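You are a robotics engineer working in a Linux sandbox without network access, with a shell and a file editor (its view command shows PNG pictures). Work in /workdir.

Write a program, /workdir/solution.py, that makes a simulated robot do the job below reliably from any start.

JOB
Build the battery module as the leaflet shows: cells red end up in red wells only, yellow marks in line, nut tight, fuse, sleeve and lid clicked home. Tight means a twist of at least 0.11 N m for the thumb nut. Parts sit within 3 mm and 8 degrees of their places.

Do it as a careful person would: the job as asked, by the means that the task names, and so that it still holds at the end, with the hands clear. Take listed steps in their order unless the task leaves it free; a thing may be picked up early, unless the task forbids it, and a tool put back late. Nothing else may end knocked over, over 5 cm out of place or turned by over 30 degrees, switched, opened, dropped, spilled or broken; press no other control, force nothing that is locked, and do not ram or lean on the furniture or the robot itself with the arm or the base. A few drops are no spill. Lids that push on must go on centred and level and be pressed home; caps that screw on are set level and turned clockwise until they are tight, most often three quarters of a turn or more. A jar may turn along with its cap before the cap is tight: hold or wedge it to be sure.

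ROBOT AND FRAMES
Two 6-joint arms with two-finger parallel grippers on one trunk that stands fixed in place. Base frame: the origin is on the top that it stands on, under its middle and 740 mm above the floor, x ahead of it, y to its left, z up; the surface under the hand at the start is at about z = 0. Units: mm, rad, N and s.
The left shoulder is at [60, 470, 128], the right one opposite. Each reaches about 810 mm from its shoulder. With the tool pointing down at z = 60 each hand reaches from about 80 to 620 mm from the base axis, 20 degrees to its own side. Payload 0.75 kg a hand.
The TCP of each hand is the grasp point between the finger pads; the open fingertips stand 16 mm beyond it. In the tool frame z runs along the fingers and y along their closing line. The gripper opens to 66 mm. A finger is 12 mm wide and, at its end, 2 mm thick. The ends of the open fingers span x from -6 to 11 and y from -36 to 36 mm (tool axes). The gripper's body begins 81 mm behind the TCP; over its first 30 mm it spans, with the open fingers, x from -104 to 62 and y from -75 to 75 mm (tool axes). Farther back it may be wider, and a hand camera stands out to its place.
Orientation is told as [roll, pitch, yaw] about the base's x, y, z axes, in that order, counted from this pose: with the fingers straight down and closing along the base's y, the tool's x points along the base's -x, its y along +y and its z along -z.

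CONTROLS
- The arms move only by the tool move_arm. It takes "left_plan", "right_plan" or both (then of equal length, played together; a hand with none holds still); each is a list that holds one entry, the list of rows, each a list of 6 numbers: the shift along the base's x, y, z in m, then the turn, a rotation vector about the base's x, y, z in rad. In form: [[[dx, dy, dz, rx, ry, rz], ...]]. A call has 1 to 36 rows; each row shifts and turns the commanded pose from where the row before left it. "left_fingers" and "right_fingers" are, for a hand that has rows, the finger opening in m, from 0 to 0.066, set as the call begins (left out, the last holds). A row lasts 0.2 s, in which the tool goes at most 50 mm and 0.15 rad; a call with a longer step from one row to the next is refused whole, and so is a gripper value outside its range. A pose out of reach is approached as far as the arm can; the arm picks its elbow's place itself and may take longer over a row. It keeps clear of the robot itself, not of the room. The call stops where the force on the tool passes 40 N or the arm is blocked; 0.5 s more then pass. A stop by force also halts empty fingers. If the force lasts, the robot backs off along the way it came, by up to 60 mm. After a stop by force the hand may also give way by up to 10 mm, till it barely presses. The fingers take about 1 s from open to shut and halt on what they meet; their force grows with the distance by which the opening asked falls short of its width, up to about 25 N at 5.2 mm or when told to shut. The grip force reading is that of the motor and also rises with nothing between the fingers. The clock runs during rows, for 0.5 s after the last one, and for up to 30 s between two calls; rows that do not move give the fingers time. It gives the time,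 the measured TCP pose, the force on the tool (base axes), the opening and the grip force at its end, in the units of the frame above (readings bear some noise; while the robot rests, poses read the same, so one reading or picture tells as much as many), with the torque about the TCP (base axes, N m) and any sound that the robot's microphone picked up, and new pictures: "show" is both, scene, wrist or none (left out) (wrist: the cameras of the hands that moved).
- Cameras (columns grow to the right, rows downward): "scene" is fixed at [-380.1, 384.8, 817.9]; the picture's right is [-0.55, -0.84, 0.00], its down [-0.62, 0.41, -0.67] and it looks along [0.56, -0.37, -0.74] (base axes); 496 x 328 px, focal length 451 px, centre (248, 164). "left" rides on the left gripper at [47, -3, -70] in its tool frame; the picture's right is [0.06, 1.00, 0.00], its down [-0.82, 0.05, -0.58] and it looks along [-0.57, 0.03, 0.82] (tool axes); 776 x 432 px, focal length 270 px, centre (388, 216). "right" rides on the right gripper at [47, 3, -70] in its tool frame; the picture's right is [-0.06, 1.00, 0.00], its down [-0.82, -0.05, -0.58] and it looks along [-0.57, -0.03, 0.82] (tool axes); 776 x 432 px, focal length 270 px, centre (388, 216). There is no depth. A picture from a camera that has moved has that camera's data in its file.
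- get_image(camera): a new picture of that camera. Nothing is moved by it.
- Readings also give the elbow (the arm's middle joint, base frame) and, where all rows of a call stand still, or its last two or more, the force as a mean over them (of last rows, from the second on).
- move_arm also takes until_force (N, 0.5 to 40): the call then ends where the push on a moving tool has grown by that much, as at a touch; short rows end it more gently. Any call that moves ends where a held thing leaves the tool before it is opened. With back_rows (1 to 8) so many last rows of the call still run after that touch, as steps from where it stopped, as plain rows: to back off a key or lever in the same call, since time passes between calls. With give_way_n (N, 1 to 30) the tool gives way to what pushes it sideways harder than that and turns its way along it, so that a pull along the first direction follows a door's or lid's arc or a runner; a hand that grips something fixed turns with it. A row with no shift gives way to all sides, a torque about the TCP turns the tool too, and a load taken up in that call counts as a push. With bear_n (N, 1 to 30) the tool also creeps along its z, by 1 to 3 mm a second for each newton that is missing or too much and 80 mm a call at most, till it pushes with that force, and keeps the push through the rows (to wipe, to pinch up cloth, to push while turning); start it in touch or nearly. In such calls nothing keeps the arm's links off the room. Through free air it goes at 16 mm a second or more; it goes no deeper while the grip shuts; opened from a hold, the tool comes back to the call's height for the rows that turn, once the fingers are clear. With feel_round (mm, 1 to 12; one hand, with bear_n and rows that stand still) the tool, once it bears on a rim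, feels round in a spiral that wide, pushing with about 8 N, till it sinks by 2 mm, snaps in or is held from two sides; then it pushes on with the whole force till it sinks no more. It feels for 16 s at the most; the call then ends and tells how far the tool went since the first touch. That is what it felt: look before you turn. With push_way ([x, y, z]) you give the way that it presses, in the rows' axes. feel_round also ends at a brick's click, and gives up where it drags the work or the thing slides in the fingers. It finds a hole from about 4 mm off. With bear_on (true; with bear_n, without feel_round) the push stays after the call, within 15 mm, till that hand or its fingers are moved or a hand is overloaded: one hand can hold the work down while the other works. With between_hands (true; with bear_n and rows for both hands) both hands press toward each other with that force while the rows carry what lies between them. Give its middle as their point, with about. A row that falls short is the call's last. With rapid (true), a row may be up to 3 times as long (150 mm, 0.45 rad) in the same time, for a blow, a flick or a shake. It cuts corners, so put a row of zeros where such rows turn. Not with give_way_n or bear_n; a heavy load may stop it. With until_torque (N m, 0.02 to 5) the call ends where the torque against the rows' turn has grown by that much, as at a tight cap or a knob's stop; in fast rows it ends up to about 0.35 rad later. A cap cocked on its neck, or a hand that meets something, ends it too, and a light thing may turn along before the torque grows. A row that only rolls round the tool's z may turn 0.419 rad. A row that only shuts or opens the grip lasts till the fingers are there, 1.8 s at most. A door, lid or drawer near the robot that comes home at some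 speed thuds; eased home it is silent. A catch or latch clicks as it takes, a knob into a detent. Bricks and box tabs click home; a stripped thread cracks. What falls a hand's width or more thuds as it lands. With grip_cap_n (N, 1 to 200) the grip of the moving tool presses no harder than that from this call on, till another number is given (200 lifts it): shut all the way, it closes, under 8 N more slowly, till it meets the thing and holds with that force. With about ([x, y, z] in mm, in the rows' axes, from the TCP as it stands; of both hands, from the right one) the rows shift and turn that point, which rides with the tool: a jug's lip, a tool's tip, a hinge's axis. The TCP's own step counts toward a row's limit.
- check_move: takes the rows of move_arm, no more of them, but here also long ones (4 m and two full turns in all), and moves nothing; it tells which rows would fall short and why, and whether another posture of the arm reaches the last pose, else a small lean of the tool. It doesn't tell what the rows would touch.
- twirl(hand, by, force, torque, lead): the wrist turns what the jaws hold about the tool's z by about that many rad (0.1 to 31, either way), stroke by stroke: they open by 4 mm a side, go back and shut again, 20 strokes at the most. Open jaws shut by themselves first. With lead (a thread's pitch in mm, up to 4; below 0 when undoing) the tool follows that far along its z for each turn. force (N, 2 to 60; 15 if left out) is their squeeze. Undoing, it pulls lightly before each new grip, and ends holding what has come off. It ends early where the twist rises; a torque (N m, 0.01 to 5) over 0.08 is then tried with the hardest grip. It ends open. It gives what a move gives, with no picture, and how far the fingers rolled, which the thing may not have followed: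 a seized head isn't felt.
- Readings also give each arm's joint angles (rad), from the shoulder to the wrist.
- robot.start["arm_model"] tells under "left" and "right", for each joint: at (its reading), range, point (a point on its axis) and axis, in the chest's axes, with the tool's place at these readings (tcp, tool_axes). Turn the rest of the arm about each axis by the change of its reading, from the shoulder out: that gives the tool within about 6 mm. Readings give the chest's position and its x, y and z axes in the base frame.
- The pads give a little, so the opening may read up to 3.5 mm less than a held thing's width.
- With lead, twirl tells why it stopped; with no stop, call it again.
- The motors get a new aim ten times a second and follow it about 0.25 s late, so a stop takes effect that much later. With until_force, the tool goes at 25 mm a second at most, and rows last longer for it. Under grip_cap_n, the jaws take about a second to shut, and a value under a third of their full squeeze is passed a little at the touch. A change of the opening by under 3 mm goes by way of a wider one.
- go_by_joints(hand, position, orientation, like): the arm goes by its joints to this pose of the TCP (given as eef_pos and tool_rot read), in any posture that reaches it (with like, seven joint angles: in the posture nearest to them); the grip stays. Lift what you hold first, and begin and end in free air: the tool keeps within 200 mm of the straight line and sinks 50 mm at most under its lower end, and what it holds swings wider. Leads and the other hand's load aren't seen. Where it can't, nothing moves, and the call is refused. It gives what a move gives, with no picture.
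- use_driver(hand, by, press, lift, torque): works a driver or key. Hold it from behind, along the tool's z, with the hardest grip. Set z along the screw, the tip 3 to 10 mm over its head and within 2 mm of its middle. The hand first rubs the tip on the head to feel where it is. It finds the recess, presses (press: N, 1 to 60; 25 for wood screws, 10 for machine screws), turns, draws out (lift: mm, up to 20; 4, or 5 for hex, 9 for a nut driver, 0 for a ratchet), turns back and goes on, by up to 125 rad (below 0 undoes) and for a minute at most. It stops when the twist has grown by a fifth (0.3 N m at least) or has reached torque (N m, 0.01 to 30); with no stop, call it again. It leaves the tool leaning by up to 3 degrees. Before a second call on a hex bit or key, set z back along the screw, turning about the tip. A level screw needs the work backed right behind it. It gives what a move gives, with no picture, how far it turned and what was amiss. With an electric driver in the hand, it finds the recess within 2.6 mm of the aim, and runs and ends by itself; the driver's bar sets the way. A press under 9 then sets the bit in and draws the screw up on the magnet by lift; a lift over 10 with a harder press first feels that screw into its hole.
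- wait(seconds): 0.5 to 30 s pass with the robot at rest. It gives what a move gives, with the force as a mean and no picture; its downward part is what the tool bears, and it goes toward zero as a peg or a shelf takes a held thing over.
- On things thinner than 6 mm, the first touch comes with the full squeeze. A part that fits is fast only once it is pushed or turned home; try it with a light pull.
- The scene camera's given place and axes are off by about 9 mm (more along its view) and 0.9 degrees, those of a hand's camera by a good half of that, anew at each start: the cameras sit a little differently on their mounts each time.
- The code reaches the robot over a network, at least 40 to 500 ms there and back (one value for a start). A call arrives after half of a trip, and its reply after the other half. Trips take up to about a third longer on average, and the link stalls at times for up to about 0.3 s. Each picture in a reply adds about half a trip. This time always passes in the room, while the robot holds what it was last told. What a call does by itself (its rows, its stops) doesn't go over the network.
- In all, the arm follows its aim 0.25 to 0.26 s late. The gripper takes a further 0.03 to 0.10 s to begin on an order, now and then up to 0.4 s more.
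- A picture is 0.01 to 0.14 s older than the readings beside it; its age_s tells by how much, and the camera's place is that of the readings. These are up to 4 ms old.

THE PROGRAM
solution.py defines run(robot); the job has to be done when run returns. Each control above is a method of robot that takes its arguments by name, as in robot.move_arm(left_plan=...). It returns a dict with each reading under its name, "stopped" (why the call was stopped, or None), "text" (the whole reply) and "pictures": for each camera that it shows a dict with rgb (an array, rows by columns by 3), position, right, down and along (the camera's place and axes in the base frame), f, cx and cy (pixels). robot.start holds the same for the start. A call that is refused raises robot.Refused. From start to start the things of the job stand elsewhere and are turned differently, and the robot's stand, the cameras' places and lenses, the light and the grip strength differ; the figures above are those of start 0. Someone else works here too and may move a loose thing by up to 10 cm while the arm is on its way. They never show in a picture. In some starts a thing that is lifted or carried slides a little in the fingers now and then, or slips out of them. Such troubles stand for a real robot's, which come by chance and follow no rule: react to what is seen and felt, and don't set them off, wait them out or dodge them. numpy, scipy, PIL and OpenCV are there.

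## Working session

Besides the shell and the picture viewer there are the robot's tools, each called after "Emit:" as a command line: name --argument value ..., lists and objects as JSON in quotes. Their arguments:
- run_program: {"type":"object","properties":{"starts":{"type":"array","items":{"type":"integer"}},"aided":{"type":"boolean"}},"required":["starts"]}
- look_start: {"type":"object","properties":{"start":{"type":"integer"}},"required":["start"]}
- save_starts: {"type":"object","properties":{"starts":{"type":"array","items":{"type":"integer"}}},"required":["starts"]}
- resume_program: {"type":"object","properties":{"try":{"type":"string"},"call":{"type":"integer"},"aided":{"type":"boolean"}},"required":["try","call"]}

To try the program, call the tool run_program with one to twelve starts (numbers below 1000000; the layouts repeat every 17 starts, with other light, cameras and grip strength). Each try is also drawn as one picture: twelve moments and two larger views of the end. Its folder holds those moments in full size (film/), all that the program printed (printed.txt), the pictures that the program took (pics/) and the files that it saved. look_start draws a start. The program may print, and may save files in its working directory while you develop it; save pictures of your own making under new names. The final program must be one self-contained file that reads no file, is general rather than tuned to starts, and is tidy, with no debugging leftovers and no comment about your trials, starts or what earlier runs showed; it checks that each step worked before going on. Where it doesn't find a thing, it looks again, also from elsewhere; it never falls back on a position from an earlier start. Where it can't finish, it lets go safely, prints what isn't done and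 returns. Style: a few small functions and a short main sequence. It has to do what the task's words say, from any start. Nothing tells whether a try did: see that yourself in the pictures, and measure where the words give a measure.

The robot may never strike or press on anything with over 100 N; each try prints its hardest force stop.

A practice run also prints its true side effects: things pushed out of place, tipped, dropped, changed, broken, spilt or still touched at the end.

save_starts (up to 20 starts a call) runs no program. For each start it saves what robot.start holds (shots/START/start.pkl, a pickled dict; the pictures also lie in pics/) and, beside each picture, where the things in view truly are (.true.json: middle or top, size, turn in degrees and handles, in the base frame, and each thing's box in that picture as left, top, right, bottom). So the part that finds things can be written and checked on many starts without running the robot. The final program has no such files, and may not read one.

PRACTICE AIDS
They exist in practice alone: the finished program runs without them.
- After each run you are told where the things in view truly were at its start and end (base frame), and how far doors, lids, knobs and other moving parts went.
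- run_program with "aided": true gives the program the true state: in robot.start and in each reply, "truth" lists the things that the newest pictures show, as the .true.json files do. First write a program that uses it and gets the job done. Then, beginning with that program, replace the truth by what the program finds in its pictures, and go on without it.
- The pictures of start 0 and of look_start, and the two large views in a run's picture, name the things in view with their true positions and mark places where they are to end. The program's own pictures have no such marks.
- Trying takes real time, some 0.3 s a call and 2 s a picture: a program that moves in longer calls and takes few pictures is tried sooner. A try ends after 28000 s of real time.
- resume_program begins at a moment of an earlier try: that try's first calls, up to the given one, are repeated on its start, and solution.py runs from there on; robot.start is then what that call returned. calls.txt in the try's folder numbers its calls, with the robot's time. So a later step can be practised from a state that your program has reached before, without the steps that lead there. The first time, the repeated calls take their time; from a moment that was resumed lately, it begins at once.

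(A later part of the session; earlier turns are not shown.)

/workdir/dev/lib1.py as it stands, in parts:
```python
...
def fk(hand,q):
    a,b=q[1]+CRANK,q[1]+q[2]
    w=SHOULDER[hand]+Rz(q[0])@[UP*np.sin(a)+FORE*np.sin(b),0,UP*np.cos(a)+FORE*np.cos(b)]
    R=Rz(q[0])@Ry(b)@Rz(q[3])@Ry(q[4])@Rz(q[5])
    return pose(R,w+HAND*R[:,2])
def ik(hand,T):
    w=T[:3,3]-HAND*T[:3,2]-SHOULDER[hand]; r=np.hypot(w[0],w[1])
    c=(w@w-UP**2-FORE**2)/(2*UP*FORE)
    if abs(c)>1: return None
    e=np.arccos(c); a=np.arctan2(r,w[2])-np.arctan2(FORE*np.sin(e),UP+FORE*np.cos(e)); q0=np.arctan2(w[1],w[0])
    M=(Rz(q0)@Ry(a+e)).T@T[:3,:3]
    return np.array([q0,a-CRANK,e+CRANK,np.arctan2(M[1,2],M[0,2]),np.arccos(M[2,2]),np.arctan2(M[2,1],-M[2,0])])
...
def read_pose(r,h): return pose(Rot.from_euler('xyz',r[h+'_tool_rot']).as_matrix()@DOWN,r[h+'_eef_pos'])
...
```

```bash
cd /workdir
cat > dev/t8.py <<'E'
import sys; sys.path.insert(0,'dev')
from lib1 import *
np.set_printoptions(suppress=True,precision=2,linewidth=150)
def jac(h,q):
    T=fk(h,q); return np.array([np.r_[(fk(h,q+e)[:3,3]-T[:3,3])/1e3,Rot.from_matrix(fk(h,q+e)[:3,:3]@T[:3,:3].T).as_rotvec()]/1e-5 for e in np.eye(6)*1e-5])
for d,hs,tags in (('005_start13',('left','right'),('fine',)),('005_start0',('left','right'),('fine',)),('005_start9',('left','right'),('fine',)),('006_start12',('left',),('down','up'))):
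  L=pickle.load(open(f'runs/{d}/log.pkl','rb'))
  for h in hs:
    F=[r for r in L if r['hand']==h and r['tag'] in tags][2:]
    S=np.array([ik(h,r['cmd'])-ik(h,read_pose(r,h)) for r in F]); T=np.array([-jac(h,ik(h,read_pose(r,h)))@np.r_[r[h+'_wrist_force'],r[h+'_ft_torque']] for r in F])
    print(d,h,'K',np.array([np.polyfit(S[:,j],T[:,j],1)[0] for j in range(6)]),'r',np.array([np.corrcoef(S[:,j],T[:,j])[0,1] for j in range(6)]),'tau',np.percentile(T,12,0)[:3],np.percentile(T,88,0)[:3])
for s,t in zip(S,T): print(s[[1,2,4]]*1e3,t[[1,2,4]])
E
python3 dev/t8.py
```

```text
005_start13 left K [  69.95  -20.75  373.55   46.5  -147.71   21.18] r [ 0.73 -0.35  0.87  0.78 -0.3   0.76] tau [-0.37 -1.07 -3.2 ] [0.48 0.33 3.03]
005_start13 right K [  40.4   -27.87  349.6    38.56 -140.94   13.67] r [ 0.67 -0.45  0.88  0.64 -0.29  0.67] tau [-0.32 -1.15 -3.55] [0.54 0.43 3.26]
005_start0 left K [ 34.24 -30.23 301.42  36.29  -9.01  18.86] r [ 0.54 -0.43  0.68  0.72 -0.02  0.75] tau [-0.3  -1.16 -3.65] [0.43 0.58 3.56]
005_start0 right K [  46.47   -7.92  289.71   34.97 -256.29   16.32] r [ 0.67 -0.15  0.92  0.59 -0.63  0.61] tau [-0.23 -0.88 -3.04] [0.42 0.49 2.65]
005_start9 left K [ 59.   -21.44 328.62  39.46  43.57  17.71] r [ 0.78 -0.29  0.68  0.56  0.09  0.71] tau [-0.49 -1.12 -3.53] [0.53 0.53 3.46]
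005_start9 right K [  47.2   -22.34  341.07   43.88 -132.18   12.48] r [ 0.77 -0.41  0.92  0.71 -0.3   0.58] tau [-0.34 -0.94 -3.19] [0.42 0.36 3.21]
006_start12 left K [-15.68 240.15 310.83  42.06  34.89   3.54] r [-0.04  0.96  0.88  0.25  0.45  0.12] tau [-0.09 -1.42 -1.95] [0.29 9.24 4.04]
[ 22.66   1.44 -21.13] [1.22 0.99 0.15]
[ 22.5    1.71 -21.26] [2.03 1.56 0.23]
[ 23.29   2.53 -20.86] [1.39 1.34 0.32]
[ 24.27  -1.78 -19.53] [ 1.01  0.18 -0.27]
[ 24.91  -0.33 -19.62] [1.7  1.35 0.22]
[ 25.17   0.31 -20.54] [1.98 1.47 0.16]
[ 29.08   2.29 -26.43] [ 4.15  2.09 -0.34]
[ 33.01   4.23 -32.3 ] [ 5.42  3.05 -0.26]
[ 39.57   1.85 -32.47] [6.72 4.41 0.2 ]
[ 45.24   1.06 -35.35] [ 7.56  4.08 -0.44]
[ 49.9    1.7  -39.66] [ 9.03  4.45 -0.82]
[ 54.17   3.42 -45.65] [ 9.49  2.77 -2.26]
[ 58.32   5.   -51.38] [10.89  3.59 -2.31]
[ 49.9    1.7  -39.66] [ 9.37  3.97 -1.31]
[ 42.87  -4.08 -24.85] [ 5.08  0.32 -1.84]
[ 33.76  -5.72 -16.09] [ 2.39 -0.95 -1.61]
[ 25.5   -9.57 -13.97] [ 0.02 -1.81 -1.25]
[ 17.07 -13.19 -15.9 ] [-1.1  -2.54 -1.35]
[  9.6  -15.64 -18.  ] [-1.63 -2.05 -0.73]
[  2.02 -11.08 -19.  ] [-2.19 -2.07 -0.52]
[ -3.52 -14.82 -14.73] [-2.46 -1.69 -0.1 ]
```

```bash
cd /workdir && ls -la . dev src exp 2>/dev/null; cat src/10_geometry.py
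```

```text
.:
total 52
drwxr-xr-x 10 agent agent 4096 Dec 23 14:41 .
drwxr-xr-x 22 root  root  4096 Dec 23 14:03 ..
drwxr-xr-x  2 agent agent 4096 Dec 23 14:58 dev
drwxr-xr-x  2 agent agent 4096 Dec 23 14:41 exp
drwxr-xr-x  2 agent agent 4096 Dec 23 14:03 pics
drwxr-xr-x 11 agent agent 4096 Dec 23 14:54 runs
drwxr-xr-x 19 agent agent 4096 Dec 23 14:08 shots
-rw-r--r--  1 agent agent 4403 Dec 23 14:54 solution.py
drwxr-xr-x  2 agent agent 4096 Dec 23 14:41 src
drwxr-xr-x  3 agent agent 4096 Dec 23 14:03 start0
drwxr-xr-x  2 agent agent 4096 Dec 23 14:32 tmp

dev:
total 84
drwxr-xr-x  2 agent agent 4096 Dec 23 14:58 .
drwxr-xr-x 10 agent agent 4096 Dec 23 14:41 ..
-rw-r--r--  1 agent agent  713 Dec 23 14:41 cal1.py
-rw-r--r--  1 agent agent 1754 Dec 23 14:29 fit_sag.py
-rw-r--r--  1 agent agent 1473 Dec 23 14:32 geo_foot.py
-rw-r--r--  1 agent agent 1899 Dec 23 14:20 lib0.py
-rw-r--r--  1 agent agent 3052 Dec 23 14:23 lib1.py
-rw-r--r--  1 agent agent  827 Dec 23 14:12 list.py
-rw-r--r--  1 agent agent  839 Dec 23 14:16 mont.py
-rw-r--r--  1 agent agent  986 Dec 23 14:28 plot.py
-rw-r--r--  1 agent agent 1152 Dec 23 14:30 t1.py
-rw-r--r--  1 agent agent  778 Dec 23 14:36 t2.py
-rw-r--r--  1 agent agent 1558 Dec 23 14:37 t3.py
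-rw-r--r--  1 agent agent 1258 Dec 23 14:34 t4.py
-rw-r--r--  1 agent agent  620 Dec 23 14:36 t5.py
-rw-r--r--  1 agent agent 1009 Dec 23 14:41 t6.py
-rw-r--r--  1 agent agent 1270 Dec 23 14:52 t7.py
-rw-r--r--  1 agent agent 1023 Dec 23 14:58 t8.py
-rw-r--r--  1 agent agent 8906 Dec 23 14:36 vis1.py

exp:
total 8
drwxr-xr-x  2 agent agent 4096 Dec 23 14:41 .
drwxr-xr-x 10 agent agent 4096 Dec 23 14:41 ..

src:
total 12
drwxr-xr-x  2 agent agent 4096 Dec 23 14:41 .
drwxr-xr-x 10 agent agent 4096 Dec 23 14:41 ..
-rw-r--r--  1 agent agent 3759 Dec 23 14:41 10_geometry.py
"""Builds the battery module with two soft arms that are guided by their hand cameras.

Poses are 4 x 4 matrices in the base frame, in mm. A part's own frame stands on its
lowest point, turned as the part is to sit in the module.
"""
import itertools

import cv2
import numpy as np
from numpy.linalg import inv, norm
from scipy.optimize import least_squares
from scipy.spatial.transform import Rotation

UP = np.array([0.0, 0.0, 1.0])


class Trouble(Exception):
    """A step did not go as meant."""


# ---------------------------------------------------------------- poses

def shift(x=0.0, y=0.0, z=0.0):
    return np.array([[1, 0, 0, x], [0, 1, 0, y], [0, 0, 1, z], [0, 0, 0, 1.0]])


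def turn_x(angle):
    c, s = np.cos(angle), np.sin(angle)
    return np.array([[1, 0, 0, 0], [0, c, -s, 0], [0, s, c, 0], [0, 0, 0, 1]])


def turn_y(angle):
    c, s = np.cos(angle), np.sin(angle)
    return np.array([[c, 0, s, 0], [0, 1, 0, 0], [-s, 0, c, 0], [0, 0, 0, 1]])


def turn_z(angle):
    c, s = np.cos(angle), np.sin(angle)
    return np.array([[c, -s, 0, 0], [s, c, 0, 0], [0, 0, 1, 0], [0, 0, 0, 1]])


def pointing(yaw, lean=0.0):
    """A tool whose camera faces the way of yaw and whose fingers lean that way from straight down."""
    return turn_z(yaw) @ turn_y(np.pi - lean)


def carry(pose, points):
    return np.asarray(points, float) @ pose[:3, :3].T + pose[:3, 3]


def nudge(pose, step):
    """The pose after a shift and a turn (rotation vector) in its own axes."""
    change = shift(*step[:3])
    change[:3, :3] = cv2.Rodrigues(np.array(step[3:], float))[0]
    return pose @ change


def between(pose, other):
    """The nudge that leads from one pose to the other."""
    change = inv(pose) @ other
    return np.r_[change[:3, 3], Rotation.from_matrix(change[:3, :3]).as_rotvec()]


def heading(vector):
    return np.arctan2(vector[1], vector[0])


def around(count):
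    return np.arange(count) * 2 * np.pi / count


# ---------------------------------------------------------------- kinematics

UPPER_ARM, FOREARM, HAND, CRANK = 305.9, 300.0, 199.75, 0.1959
JOINT_LOW = np.array([-2.9, -1.5, 0.52, -2.6, 0.25, -2.92])
JOINT_HIGH = np.array([2.9, 1.15, 2.75, 2.6, 2.12, 2.92])
FRICTION_BAND = np.array([4.4, 11.2, 5.9, 2.0, 1.5, 4.0]) / 1000
MILLI = np.array([1, 1, 1, 1e-3, 1e-3, 1e-3])


def forward(q):
    """The tool's pose from the shoulder."""
    upper, fore = q[1] + CRANK, q[1] + q[2]
    wrist = shift(UPPER_ARM * np.sin(upper) + FOREARM * np.sin(fore), 0,
                  UPPER_ARM * np.cos(upper) + FOREARM * np.cos(fore))
    return turn_z(q[0]) @ wrist @ turn_y(fore) @ turn_z(q[3]) @ turn_y(q[4]) @ turn_z(q[5]) @ shift(z=HAND)


def inverse(pose):
    """The joint angles for a tool pose from the shoulder; a stretched arm where it is too far."""
    wrist = pose[:3, 3] - HAND * pose[:3, 2]
    bend = np.arccos(min(1.0, (wrist @ wrist - UPPER_ARM ** 2 - FOREARM ** 2) / (2 * UPPER_ARM * FOREARM)))
    upper = (np.arctan2(np.hypot(*wrist[:2]), wrist[2])
             - np.arctan2(FOREARM * np.sin(bend), UPPER_ARM + FOREARM * np.cos(bend)))
    hand = (turn_z(heading(wrist)) @ turn_y(upper + bend)).T @ pose
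    return np.array([heading(wrist), upper - CRANK, bend + CRANK, heading(hand[:, 2]),
                     np.arccos(np.clip(hand[2, 2], -1, 1)), np.arctan2(hand[2, 1], -hand[2, 0])])


def sag(q):
    """How far the arm's weight bends the joints from their aim."""
    upper, fore = np.sin(q[1] + CRANK), np.sin(q[1] + q[2])
    out = (turn_y(q[1] + q[2]) @ turn_z(q[3]) @ turn_y(q[4]))[0, 2]
    return np.array([0, 26.5 * upper + 2.3 * fore + 7.6 * out, 13.4 * fore - 6.2 * out, 0, 4.5 * out, 0]) / 1000


def within_limits(q):
    return bool((q > JOINT_LOW).all() and (q < JOINT_HIGH).all())
```

```bash
cd /workdir && cat dev/vis1.py dev/geo_foot.py dev/cal1.py
```

```text
from lib1 import *
PAL=dict(table=(110,140,165),red=(160,35,35),white=(175,175,170),black=(32,32,34),steel=(135,135,125),blue=(35,60,120),yellow=(200,165,25),
  cell=(35,130,90),green=(25,100,40),brass=(130,95,30),pink=(190,90,130),grey=(100,100,100),slate=(48,52,66),bar=(80,88,115),dark=(12,12,12))
NAMES=list(PAL); RGB=np.array([PAL[n] for n in NAMES],np.float32)
class Solid:
    def __init__(s,colour,z0,z1,at=(0,0),r=0,hole=0,outline=None,side=None):
        s.top,s.side=NAMES.index(colour),NAMES.index(side or colour); s.z=np.array([z0,z1],float); s.at=np.array(at,float); s.r=r; s.hole=hole
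        s.outline=None if outline is None else np.array(outline,float)+s.at
    def hit(s,o,d):
        tz=(s.z[:,None]-o[2])/d[:,2]; lo,hi=tz.min(0),tz.max(0)
        def circle(r):
            e=o[:2]-s.at; a=(d[:,:2]**2).sum(1)+1e-12; b=d[:,:2]@e; w=np.sqrt(np.maximum(b*b-a*(e@e-r*r),0)); return (-b-w)/a,(-b+w)/a
        if s.outline is None: a,b=circle(s.r)
        else:
            e=np.roll(s.outline,-1,0)-s.outline; n=np.c_[e[:,1],-e[:,0]]; k=n@d[:,:2].T; t=((s.outline-o[:2])*n).sum(1)[:,None]/(k+1e-12)
            a,b=np.where(k<0,t,-1e9).max(0),np.where(k>=0,t,1e9).min(0)
        t,end=np.maximum(lo,a),np.minimum(hi,b)
        if s.hole:
            a,b=circle(s.hole); t=np.where((t>a)&(t<b),b,t)
        return np.where((t<end)&(t>0),t,1e9),np.where(t==lo,s.top,s.side)
    def edges(s,o):
        P=[];Q=[]
        def line(a,b,n):
            u=(np.arange(n)[:,None]+1)/(n+1); a=np.array(a);b=np.array(b); P.append(a+u*(b-a)); Q.append(np.tile((b-a)/np.linalg.norm(b-a),(n,1)))
        tall=s.z[1]-s.z[0]>1
        if s.outline is None:
            n=48 if s.r>25 else 24 if s.r>5 else 12
            a=np.arange(n)*2*np.pi/n; u=np.c_[np.cos(a),np.sin(a),0*a]
            for r,z in [(s.r,s.z[1])]+[(s.r,s.z[0])]*int(tall)+[(s.hole,s.z[1])]*int(s.hole>0):
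                P.append(u*r+[*s.at,z]); Q.append(np.c_[-u[:,1],u[:,0],0*a])
            if tall:
                e=o[:2]-s.at; k=np.arccos(min(1,s.r/np.hypot(*e)))
                for a in np.arctan2(e[1],e[0])+np.array([k,-k]):
                    p=s.at+s.r*np.array([np.cos(a),np.sin(a)]); line([*p,s.z[0]],[*p,s.z[1]],8)
        else:
            for a,b in zip(s.outline,np.roll(s.outline,-1,0)):
                n=16 if np.linalg.norm(a-b)>40 else 4
                line([*a,s.z[1]],[*b,s.z[1]],n)
                if tall: line([*a,s.z[0]],[*b,s.z[0]],n); line([*a,s.z[0]],[*a,s.z[1]],3)
        return np.vstack(P),np.vstack(Q)
def rect(w,h): return np.array([[-w,-h],[w,-h],[w,h],[-w,h]])/2
def cast(scene,d):
    T=np.full(len(d),1e9); C=np.zeros(len(d),int)
    for model,X in scene:
        o=inv(X)[:3,3]; dd=d@X[:3,:3]
        for s in model:
            t,c=s.hit(o,dd); C=np.where(t<T,c,C); T=np.minimum(T,t)
    return T,C
F=270.4; CC=np.array([387.5,215.5])
def proj(P): return P[...,:2]/P[...,2:]*F+CC
def rays(uv): return np.c_[(uv-CC)/F,np.ones(len(uv))]
def app(X,P): return P@X[:3,:3].T+X[:3,3]
def model_edges(model,X):
    o=inv(X)[:3,3]; E=[s.edges(o) for s in model]; return np.vstack([e[0] for e in E]),np.vstack([e[1] for e in E])
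def visible(model,X,others=(),mask=None):
    P,Q=model_edges(model,X); Pc=app(X,P); uv=proj(Pc); t=proj(app(X,P+.1*Q))-uv; n=t[:,::-1]*[1,-1]/(np.linalg.norm(t,axis=1,keepdims=True)+1e-9)
    T,C=cast([(model,X),*others],rays(np.vstack([uv-1.6*n,uv-.4*n,uv+.4*n,uv+1.6*n]))); T=T.reshape(4,-1); C=C.reshape(4,-1)
    k=(C[1]!=C[2])&(C[0]==C[1])&(C[2]==C[3])&(T[1:3].max(0)>Pc[:,2]-.7)&(T[1:3].min(0)>Pc[:,2]-6)&(uv>3).all(1)&(uv<[772,428]).all(1)&(Pc[:,2]>10)
    if mask is not None: k&=~mask[np.clip(uv[:,1],0,431).astype(int),np.clip(uv[:,0],0,775).astype(int)]
    i=np.flatnonzero(k); return i,P[i],n[i],C[1][i],C[2][i]
def normalise(rgb):
    im=rgb.astype(np.float32); s=im[::4,::4].reshape(-1,3); l=np.log(s+1)
    k=(s[:,1]>60)&(l[:,2]-l[:,0]>.15)&(l[:,2]-l[:,0]<.75)&(l[:,2]>l[:,1])&(l[:,1]>l[:,0]+.05)
    return im*(RGB[0]/np.median(s[k],0))
def feat(c):
    l=np.log(c+15); return np.stack([l[...,0]-l[...,1],l[...,2]-l[...,1],.3*l.mean(-1)],-1)
def sample(im,uv): uv=uv.astype(np.float32); return cv2.remap(im,uv[...,0],uv[...,1],cv2.INTER_LINEAR,borderMode=cv2.BORDER_REPLICATE)
def search(im,uv,n,a,b,reach):
    s=np.arange(-reach-2,reach+2.1,.5); p=sum(sample(im,uv[:,None]+s[:,None]*n[:,None]+k*(n[:,::-1]*[1,-1])[:,None]) for k in (-1,0,1))/3
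    f=feat(p); fa,fb=feat(RGB[a])[:,None],feat(RGB[b])[:,None]; gap=np.linalg.norm(fb-fa,axis=2)
    da=np.linalg.norm(f-fa,axis=2)[:,:-8]; db=np.linalg.norm(f-fb,axis=2)[:,8:]
    turn=((f[:,8:]-f[:,:-8])*(fb-fa)).sum(2)/gap**2
    g=np.linalg.norm(p[:,5:-3]-p[:,3:-5],axis=2)
    peak=np.zeros_like(g,bool); peak[:,1:-1]=(g[:,1:-1]>=g[:,2:])&(g[:,1:-1]>g[:,:-2])
    score=peak*np.sqrt(g)*np.clip(turn,0,.7)*np.exp(-(da**2+db**2)/(2*(.15+.35*gap)**2))
    j=np.clip(score.argmax(1),1,g.shape[1]-2); r=np.arange(len(j)); g0,g1,g2=g[r,j-1],g[r,j],g[r,j+1]
    return s[4:-4][j]+.25*(g0-g2)/np.minimum(g0-2*g1+g2,-1e-6),score[r,j]>.5
def nudge(X,x): return X@pose(Rot.from_rotvec(x[3:]).as_matrix(),x[:3])
def diff(A,B): D=inv(A)@B; return np.r_[D[:3,3],Rot.from_matrix(D[:3,:3]).as_rotvec()]
def coarse(im,model,X,reach,others=(),mask=None):
    _,P,n,a,b=visible(model,X,others,mask); uv=proj(app(X,P)); pts=np.vstack([uv-2*n,uv+2*n]); c=np.r_[a,b]
    g=np.arange(-reach,reach+1,3); sh=np.stack(np.meshgrid(g,g),-1).reshape(-1,2); fi=feat(cv2.GaussianBlur(im,(0,0),1))
    at=pts[:,None]+sh; f=sample(fi,at); cost=np.where(((at>0)&(at<[775,431])).all(2),np.minimum(np.linalg.norm(f-feat(RGB[c])[:,None],axis=2),.6),.25).mean(0)
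    m=uv.mean(0); u,v=rays(np.array([m,m+sh[cost.argmin()]])); w=np.cross(u,v)/np.linalg.norm(u)/np.linalg.norm(v)
    return pose(Rot.from_rotvec(w).as_matrix())@X
def fit(im,model,X,sig=(8,8,8,.06,.06,.06),others=(),mask=None,reaches=(8,4,2,2),X0=None):
    X0=X if X0 is None else X0; W=np.diag(1/np.array(sig,float)**2)
    for reach in reaches:
        i,P,n,a,b=visible(model,X,others,mask)
        if len(i)<6: return X,dict(good=0,n=0,rms=9)
        uv=proj(app(X,P)); s,k=search(im,uv,n,a,b,reach); tgt=uv+s[:,None]*n
        for it in range(6):
            Pc=app(X,P); e=((tgt-proj(Pc))*n).sum(1)
            gc=np.c_[n,-(n*Pc[:,:2]).sum(1)/Pc[:,2]]*F/Pc[:,2:]; go=gc@X[:3,:3]; J=np.c_[go,np.cross(P,go)]
            w=k/(1+(e/max(.6,reach/2/(1+it)))**2)**2
            X=nudge(X,np.linalg.solve(J.T@(w[:,None]*J)+W,J.T@(w*e)-W@diff(X0,X)))
    g=k&(abs(e)<1)
    return X,dict(i=i,n_=n,tgt=tgt,k=k,e=e,a=a,b=b,good=g.mean(),n=len(i),rms=np.sqrt((e[g]**2).mean()) if g.any() else 9,uv=uv)
def cam_pose(p):
    u,_,v=np.linalg.svd(np.c_[p['right'],p['down'],p['along']]); return pose(u@v,p['position'])
def overlay(im,items,size=520,box=None,info=None):
    U=[proj(app(X,visible(m,X,[o for o in items if o[1] is not X])[1])) for m,X in items]; A=U[0]
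    if box is None:
        c=(A.min(0)+A.max(0))/2; h=(A.max(0)-A.min(0)).max()/2+12
    else: c=np.array(box[:2]); h=box[2]
    k=size/2/h; M=np.array([[k,0,(h-c[0])*k],[0,k,(h-c[1])*k]])
    o=np.ascontiguousarray(cv2.warpAffine(np.clip(255*(im/255)**.75,0,255).astype(np.uint8),M,(size,size),flags=cv2.INTER_CUBIC)[...,::-1])
    for u,col in zip(U,[(0,255,0),(255,255,0),(255,0,255),(0,255,255)]*5):
        for p in u@M[:,:2].T+M[:,2]: cv2.circle(o,(int(p[0]*8),int(p[1]*8)),7,col,-1,cv2.LINE_AA,3)
    return np.ascontiguousarray(o[::-1,::-1])
def finger_mask(im):
    d=(cv2.GaussianBlur(im,(0,0),1.5).max(2)<75).astype(np.uint8); d[:140]=0; d[:,320:456]=0
    return cv2.dilate(d,np.ones((7,7),np.uint8))>0
def bundle(make,par,obs,free,rounds=3,sig=(8,8,8,.06,.06,.06),reaches=(4,2),fixed=False):
    """obs: dicts with im, X, mask, others"""
    for rd in range(rounds):
        H=np.eye(len(free))*.05; g=np.zeros(len(free)); model=make(par); alt=[make({**par,k:par[k]+.01}) for k in free]
        for o in obs:
            o['X'],I=fit(o['im'],model,o['X'],o.get('sig',sig),o.get('others',()),o.get('mask'),reaches,o.get('X0')); o['info']=I
            if I['good']<.3: continue
            X=o['X']; P=model_edges(model,X)[0][I['i']]; Pc=app(X,P); n=I['n_']
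            go=(np.c_[n,-(n*Pc[:,:2]).sum(1)/Pc[:,2]]*F/Pc[:,2:])@X[:3,:3]; J=np.c_[go,np.cross(P,go)]
            K=np.stack([((model_edges(m,X)[0][I['i']]-P)*go).sum(1)/.01 for m in alt],1)
            w=I['k']/(1+(I['e']/(reaches[-1]/2))**2); e=I['e']; A=inv(J.T@(w[:,None]*J)+np.diag(1/np.array(o.get('sig',sig))**2)); B=K.T@(w[:,None]*J)
            H+=K.T@(w[:,None]*K)-B@A@B.T; g+=K.T@(w*e)-B@A@(J.T@(w*e)-diff(o.get('X0',X),X)/np.array(o.get('sig',sig))**2)
        for k,d in zip(free,np.linalg.solve(H,g)): par[k]+=np.clip(d,-2,2)
        print('good',np.median([o['info']['good'] for o in obs]).round(2),'rms',np.median([o['info']['rms'] for o in obs]).round(2))
    print({k:round(float(v),2) for k,v in par.items()}); return par
import sys; sys.path.insert(0,'dev')
from vis1 import *; from plot import grid
par=dict(pitch=24.8,ro=12.5,ri=11.2,jig=130,jx=120,j0=0,ring=43,ringz=26,lip=39.5,lipz=32,bx=48,bw=8,bl=24,bz=18,tx=47.2,tw=8,tl=10,tz=24,sx=49,sy=9.7,sw=10,sl=8,top=53)
def make(p):
    m=[Solid('steel',0,8,outline=rect(p['jx'],p['jig']),at=(p['j0'],0),side='grey'),Solid('black',8,p['ringz'],r=p['ring']),Solid('black',p['ringz'],p['lipz'],r=p['lip'])]
    for k in range(7):
        a=np.radians(30+60*k); m.append(Solid('white' if k%2 else 'red',p['lipz']-3,p['top'],at=p['pitch']*(k<6)*np.array([np.cos(a),np.sin(a)]),r=p['ro'],hole=p['ri']))
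    m+=[Solid('blue',8,p['bz'],at=(p['bx'],0),outline=rect(p['bw'],p['bl'])),Solid('yellow',8,p['tz'],at=(-p['tx'],0),outline=rect(p['tw'],p['tl']))]
    for s in (1,-1): m+=[Solid('blue',8,p['bz'],at=(0,s*p['bx']),outline=rect(p['bl'],p['bw'])),Solid('blue',8,p['bz'],at=(-p['sx'],s*p['sy']),outline=rect(p['sw'],p['sl']))]
    return m
if __name__=='__main__':
    L=pickle.load(open('runs/005_start13/log.pkl','rb')); c=thing(L[0],'module foot')[0]['centre']; out=[]
    for r in [r for r in L if r['tag']=='poses'][::5]:
        p=r['pictures'][r['hand']]; im=normalise(p['rgb']); X=inv(cam_pose(p))@pose(p=[c[0],c[1],0]); m=make(par); t=time.time()
        X=coarse(im,m,X,45); t1=time.time(); X,I=fit(im,m,X,mask=finger_mask(im)); print(I['good'],I['n'],I['rms'],t1-t,time.time()-t1)
        out.append(overlay(im,[(m,X)]))
    grid(out,3)
from vis1 import *
from scipy.optimize import least_squares
U=np.array([1,1,1,1e-3,1e-3,1e-3])
def mount(h): s=1 if h=='left' else -1; return pose(Rz(-.06*s))@pose(Ry(-np.radians(35))@Rz(np.pi/2),[47.2,0,-70])
def true_tool(h,q,x): B=pose(p=SHOULDER[h]); return nudge(B,x[11:17]*U)@inv(B)@fk(h,q+np.r_[x[6:11],0]*1e-3)
def true_cam(h,q,x): return true_tool(h,q,x)@nudge(mount(h),x[:6]*U)
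def calibrate(h,O,W):
    Q=[ik(h,o['T']) for o in O]
    def res(x): return np.array([diff(inv(true_cam(h,q,x))@W,inv(o['true'])@W) for o,q in zip(O,Q)])
    x=least_squares(lambda x:np.r_[(res(x)*[2,2,2,400,400,400]).ravel(),x/np.r_[5,5,5,10,10,10,[30]*5,8,8,3,15,15,15]],np.zeros(17),loss='soft_l1').x
    return x,res(x)
```

```bash
cd /workdir && cat dev/lib1.py dev/mont.py dev/plot.py; ls runs; ls runs/*/pics | head -150
```

```text
import numpy as np, cv2, pickle, time
from scipy.spatial.transform import Rotation as Rot
SHOULDER={'left':np.array([60,470,128.]),'right':np.array([60,-470,128.])}
LOW=np.array([-3.05,-1.81,0.035,-3.05,-1.83,-3.05]); HIGH=np.array([3.05,1.22,3.1,3.05,2.199,3.05])
def Rx(a): c,s=np.cos(a),np.sin(a); return np.array([[1,0,0],[0,c,-s],[0,s,c]])
def Ry(a): c,s=np.cos(a),np.sin(a); return np.array([[c,0,s],[0,1,0],[-s,0,c]])
def Rz(a): c,s=np.cos(a),np.sin(a); return np.array([[c,-s,0],[s,c,0],[0,0,1]])
DOWN=Ry(np.pi)
def pose(R=np.eye(3),p=(0,0,0)):
    T=np.eye(4); T[:3,:3]=R; T[:3,3]=p; return T
inv=np.linalg.inv
UP,FORE,HAND,CRANK=305.9,300.0,199.75,0.1959
def fk(hand,q):
    a,b=q[1]+CRANK,q[1]+q[2]
    w=SHOULDER[hand]+Rz(q[0])@[UP*np.sin(a)+FORE*np.sin(b),0,UP*np.cos(a)+FORE*np.cos(b)]
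    R=Rz(q[0])@Ry(b)@Rz(q[3])@Ry(q[4])@Rz(q[5])
    return pose(R,w+HAND*R[:,2])
def ik(hand,T):
    w=T[:3,3]-HAND*T[:3,2]-SHOULDER[hand]; r=np.hypot(w[0],w[1])
    c=(w@w-UP**2-FORE**2)/(2*UP*FORE)
    if abs(c)>1: return None
    e=np.arccos(c); a=np.arctan2(r,w[2])-np.arctan2(FORE*np.sin(e),UP+FORE*np.cos(e)); q0=np.arctan2(w[1],w[0])
    M=(Rz(q0)@Ry(a+e)).T@T[:3,:3]
    return np.array([q0,a-CRANK,e+CRANK,np.arctan2(M[1,2],M[0,2]),np.arccos(M[2,2]),np.arctan2(M[2,1],-M[2,0])])
def ok(hand,T):
    q=ik(hand,T); return q is not None and (q>LOW+.08).all() and (q<HIGH-.08).all() and q[2]>0.5
def ori(yaw,tilt=0): return Rz(yaw)@Ry(-tilt)@DOWN
def az(hand,p): d=np.array(p[:2])-SHOULDER[hand][:2]; return np.arctan2(d[1],d[0])
def read_pose(r,h): return pose(Rot.from_euler('xyz',r[h+'_tool_rot']).as_matrix()@DOWN,r[h+'_eef_pos'])
def thing(r,name): return [t for t in r['truth'] if t['name']==name]
LOG=[]
class Arm:
    def __init__(s, robot, hand):
        s.robot=robot; s.hand=hand; s.C=read_pose(robot.start,hand); s.tag=''; s.take(dict(robot.start))
    def take(s,r):
        s.r=r; h=s.hand; s.T=read_pose(r,h); s.w=r[h+'_gripper_width']
        r['cmd']=s.C.copy(); r['hand']=h; r['tag']=s.tag
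        if r['stopped'] or any('reach' in k for k in r): print('!!',s.tag,r['stopped'],[(k,r[k]) for k in r if 'reach' in k])
        LOG.append(r); return r
    def send(s,Ts,fingers=None,**kw):
        rows=[]
        for T in Ts:
            rows.append([*map(float,(T[:3,3]-s.C[:3,3])/1000),*map(float,Rot.from_matrix(T[:3,:3]@s.C[:3,:3].T).as_rotvec())]); s.C=T
        a={s.hand+'_plan':[rows]}
        if fingers is not None: a[s.hand+'_fingers']=fingers/1000
        return s.take(s.robot.move_arm(**a,**kw))
    def toq(s,q,hold=0,**kw):
        q0=ik(s.hand,s.C)
        for n in range(1,37):
            Ts=[fk(s.hand,q0+(q-q0)*k/n) for k in range(n+1)]
            if all(np.linalg.norm(a[:3,3]-b[:3,3])<45 and Rot.from_matrix(a[:3,:3].T@b[:3,:3]).magnitude()<.14 for a,b in zip(Ts,Ts[1:])): break
        return s.send((Ts[1:]+Ts[-1:]*hold)[:36],**kw)
    def to(s,T,**kw):
        if not ok(s.hand,T): print('skip',s.tag); return None
        return s.toq(ik(s.hand,T),**kw)
def dump(): pickle.dump(LOG,open('log.pkl','wb'))
import sys,cv2,numpy as np
# usage: mont.py out cols scale rot180 files...
out,cols,scale,rot=sys.argv[1],int(sys.argv[2]),float(sys.argv[3]),int(sys.argv[4])
ims=[]
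for f in sys.argv[5:]:
    crop=None
    if ':' in f:
        f,c=f.split(':'); crop=list(map(int,c.split(',')))
    im=cv2.imread(f)
    if crop: im=im[crop[1]:crop[3],crop[0]:crop[2]]
    if rot: im=im[::-1,::-1]
    im=cv2.resize(im,None,fx=scale,fy=scale,interpolation=cv2.INTER_CUBIC if scale>1 else cv2.INTER_AREA)
    cv2.putText(im,f.split('/')[-1][:-4],(3,12),0,0.45,(0,255,255),1)
    ims.append(im)
h=max(i.shape[0] for i in ims); w=max(i.shape[1] for i in ims)
ims=[np.pad(i,((0,h-i.shape[0]),(0,w-i.shape[1]),(0,0))) for i in ims]
while len(ims)%cols: ims.append(ims[0]*0)
cv2.imwrite(out,np.vstack([np.hstack(ims[i:i+cols]) for i in range(0,len(ims),cols)]))
import numpy as np,cv2
def panel(series,w=330,h=200,title=''):
    im=np.full((h,w,3),255,np.uint8)
    X=np.concatenate([np.array(s[0],float) for s in series]); Y=np.concatenate([np.array(s[1],float) for s in series])
    x0,x1,y0,y1=X.min(),X.max()+1e-9,Y.min(),Y.max()+1e-9
    cols=[(200,0,0),(0,0,220),(0,150,0),(0,150,200),(150,0,150),(0,0,0)]
    for k,s in enumerate(series):
        P=np.c_[8+(np.array(s[0])-x0)/(x1-x0)*(w-16),h-8-(np.array(s[1])-y0)/(y1-y0)*(h-28)].astype(np.int32)
        if len(s)<3: cv2.polylines(im,[P],False,cols[k%6],1,cv2.LINE_AA)
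        for p in P: cv2.circle(im,tuple(map(int,p)),1,cols[k%6],-1)
    cv2.putText(im,f'{title} x[{x0:.3g},{x1:.3g}] y[{y0:.3g},{y1:.3g}]',(3,12),0,.38,(0,0,0),1); cv2.rectangle(im,(0,0),(w-1,h-1),(150,150,150))
    return im
def grid(ps,cols,out='/workdir/tmp/a.png'):
    ps=list(ps)
    while len(ps)%cols: ps.append(ps[0]*0)
    cv2.imwrite(out,np.vstack([np.hstack(ps[i:i+cols]) for i in range(0,len(ps),cols)]))
002_start1
003_start13
004_start11
004_start6
005_start0
005_start13
005_start9
006_start12
007_start13
runs/002_start1/pics:
000_left.json
000_left.png
000_right.json
000_right.png
000_scene.json
000_scene.png

runs/003_start13/pics:
000_left.json
000_left.png
000_right.json
000_right.png
000_scene.json
000_scene.png
009_left.json
009_left.png
010_left.json
010_left.png
012_left.json
012_left.png
014_left.json
014_left.png
015_left.json
015_left.png
017_left.json
017_left.png
019_left.json
019_left.png
020_left.json
020_left.png
022_left.json
022_left.png
024_left.json
024_left.png
025_left.json
025_left.png

runs/004_start11/pics:
000_left.json
000_left.png
000_right.json
000_right.png
000_scene.json
000_scene.png
005_right.json
005_right.png
006_right.json
006_right.png
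007_right.json
007_right.png
009_right.json
009_right.png
010_right.json
010_right.png
014_right.json
014_right.png
016_right.json
016_right.png
017_right.json
017_right.png
018_right.json
018_right.png
020_right.json
020_right.png
024_right.json
024_right.png
025_right.json
025_right.png
026_right.json
026_right.png
028_right.json
028_right.png
029_right.json
029_right.png
033_right.json
033_right.png
035_right.json
035_right.png
036_right.json
036_right.png
037_right.json
037_right.png
039_right.json
039_right.png
043_right.json
043_right.png
044_right.json
044_right.png
045_right.json
045_right.png
047_right.json
047_right.png
048_right.json
048_right.png
052_right.json
052_right.png
053_right.json
053_right.png
055_right.json
055_right.png
056_right.json
056_right.png
058_right.json
058_right.png
062_right.json
062_right.png
063_right.json
063_right.png

runs/004_start6/pics:
000_left.json
000_left.png
000_right.json
000_right.png
000_scene.json
000_scene.png
005_right.json
005_right.png
006_right.json
006_right.png
007_right.json
007_right.png
009_right.json
009_right.png
010_right.json
010_right.png
014_right.json
014_right.png
015_right.json
015_right.png
017_right.json
017_right.png
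018_right.json
018_right.png
020_right.json
020_right.png
024_right.json
024_right.png
025_right.json
025_right.png
027_right.json
027_right.png
028_right.json
028_right.png
030_right.json
030_right.png
034_right.json
034_right.png
035_right.json
```

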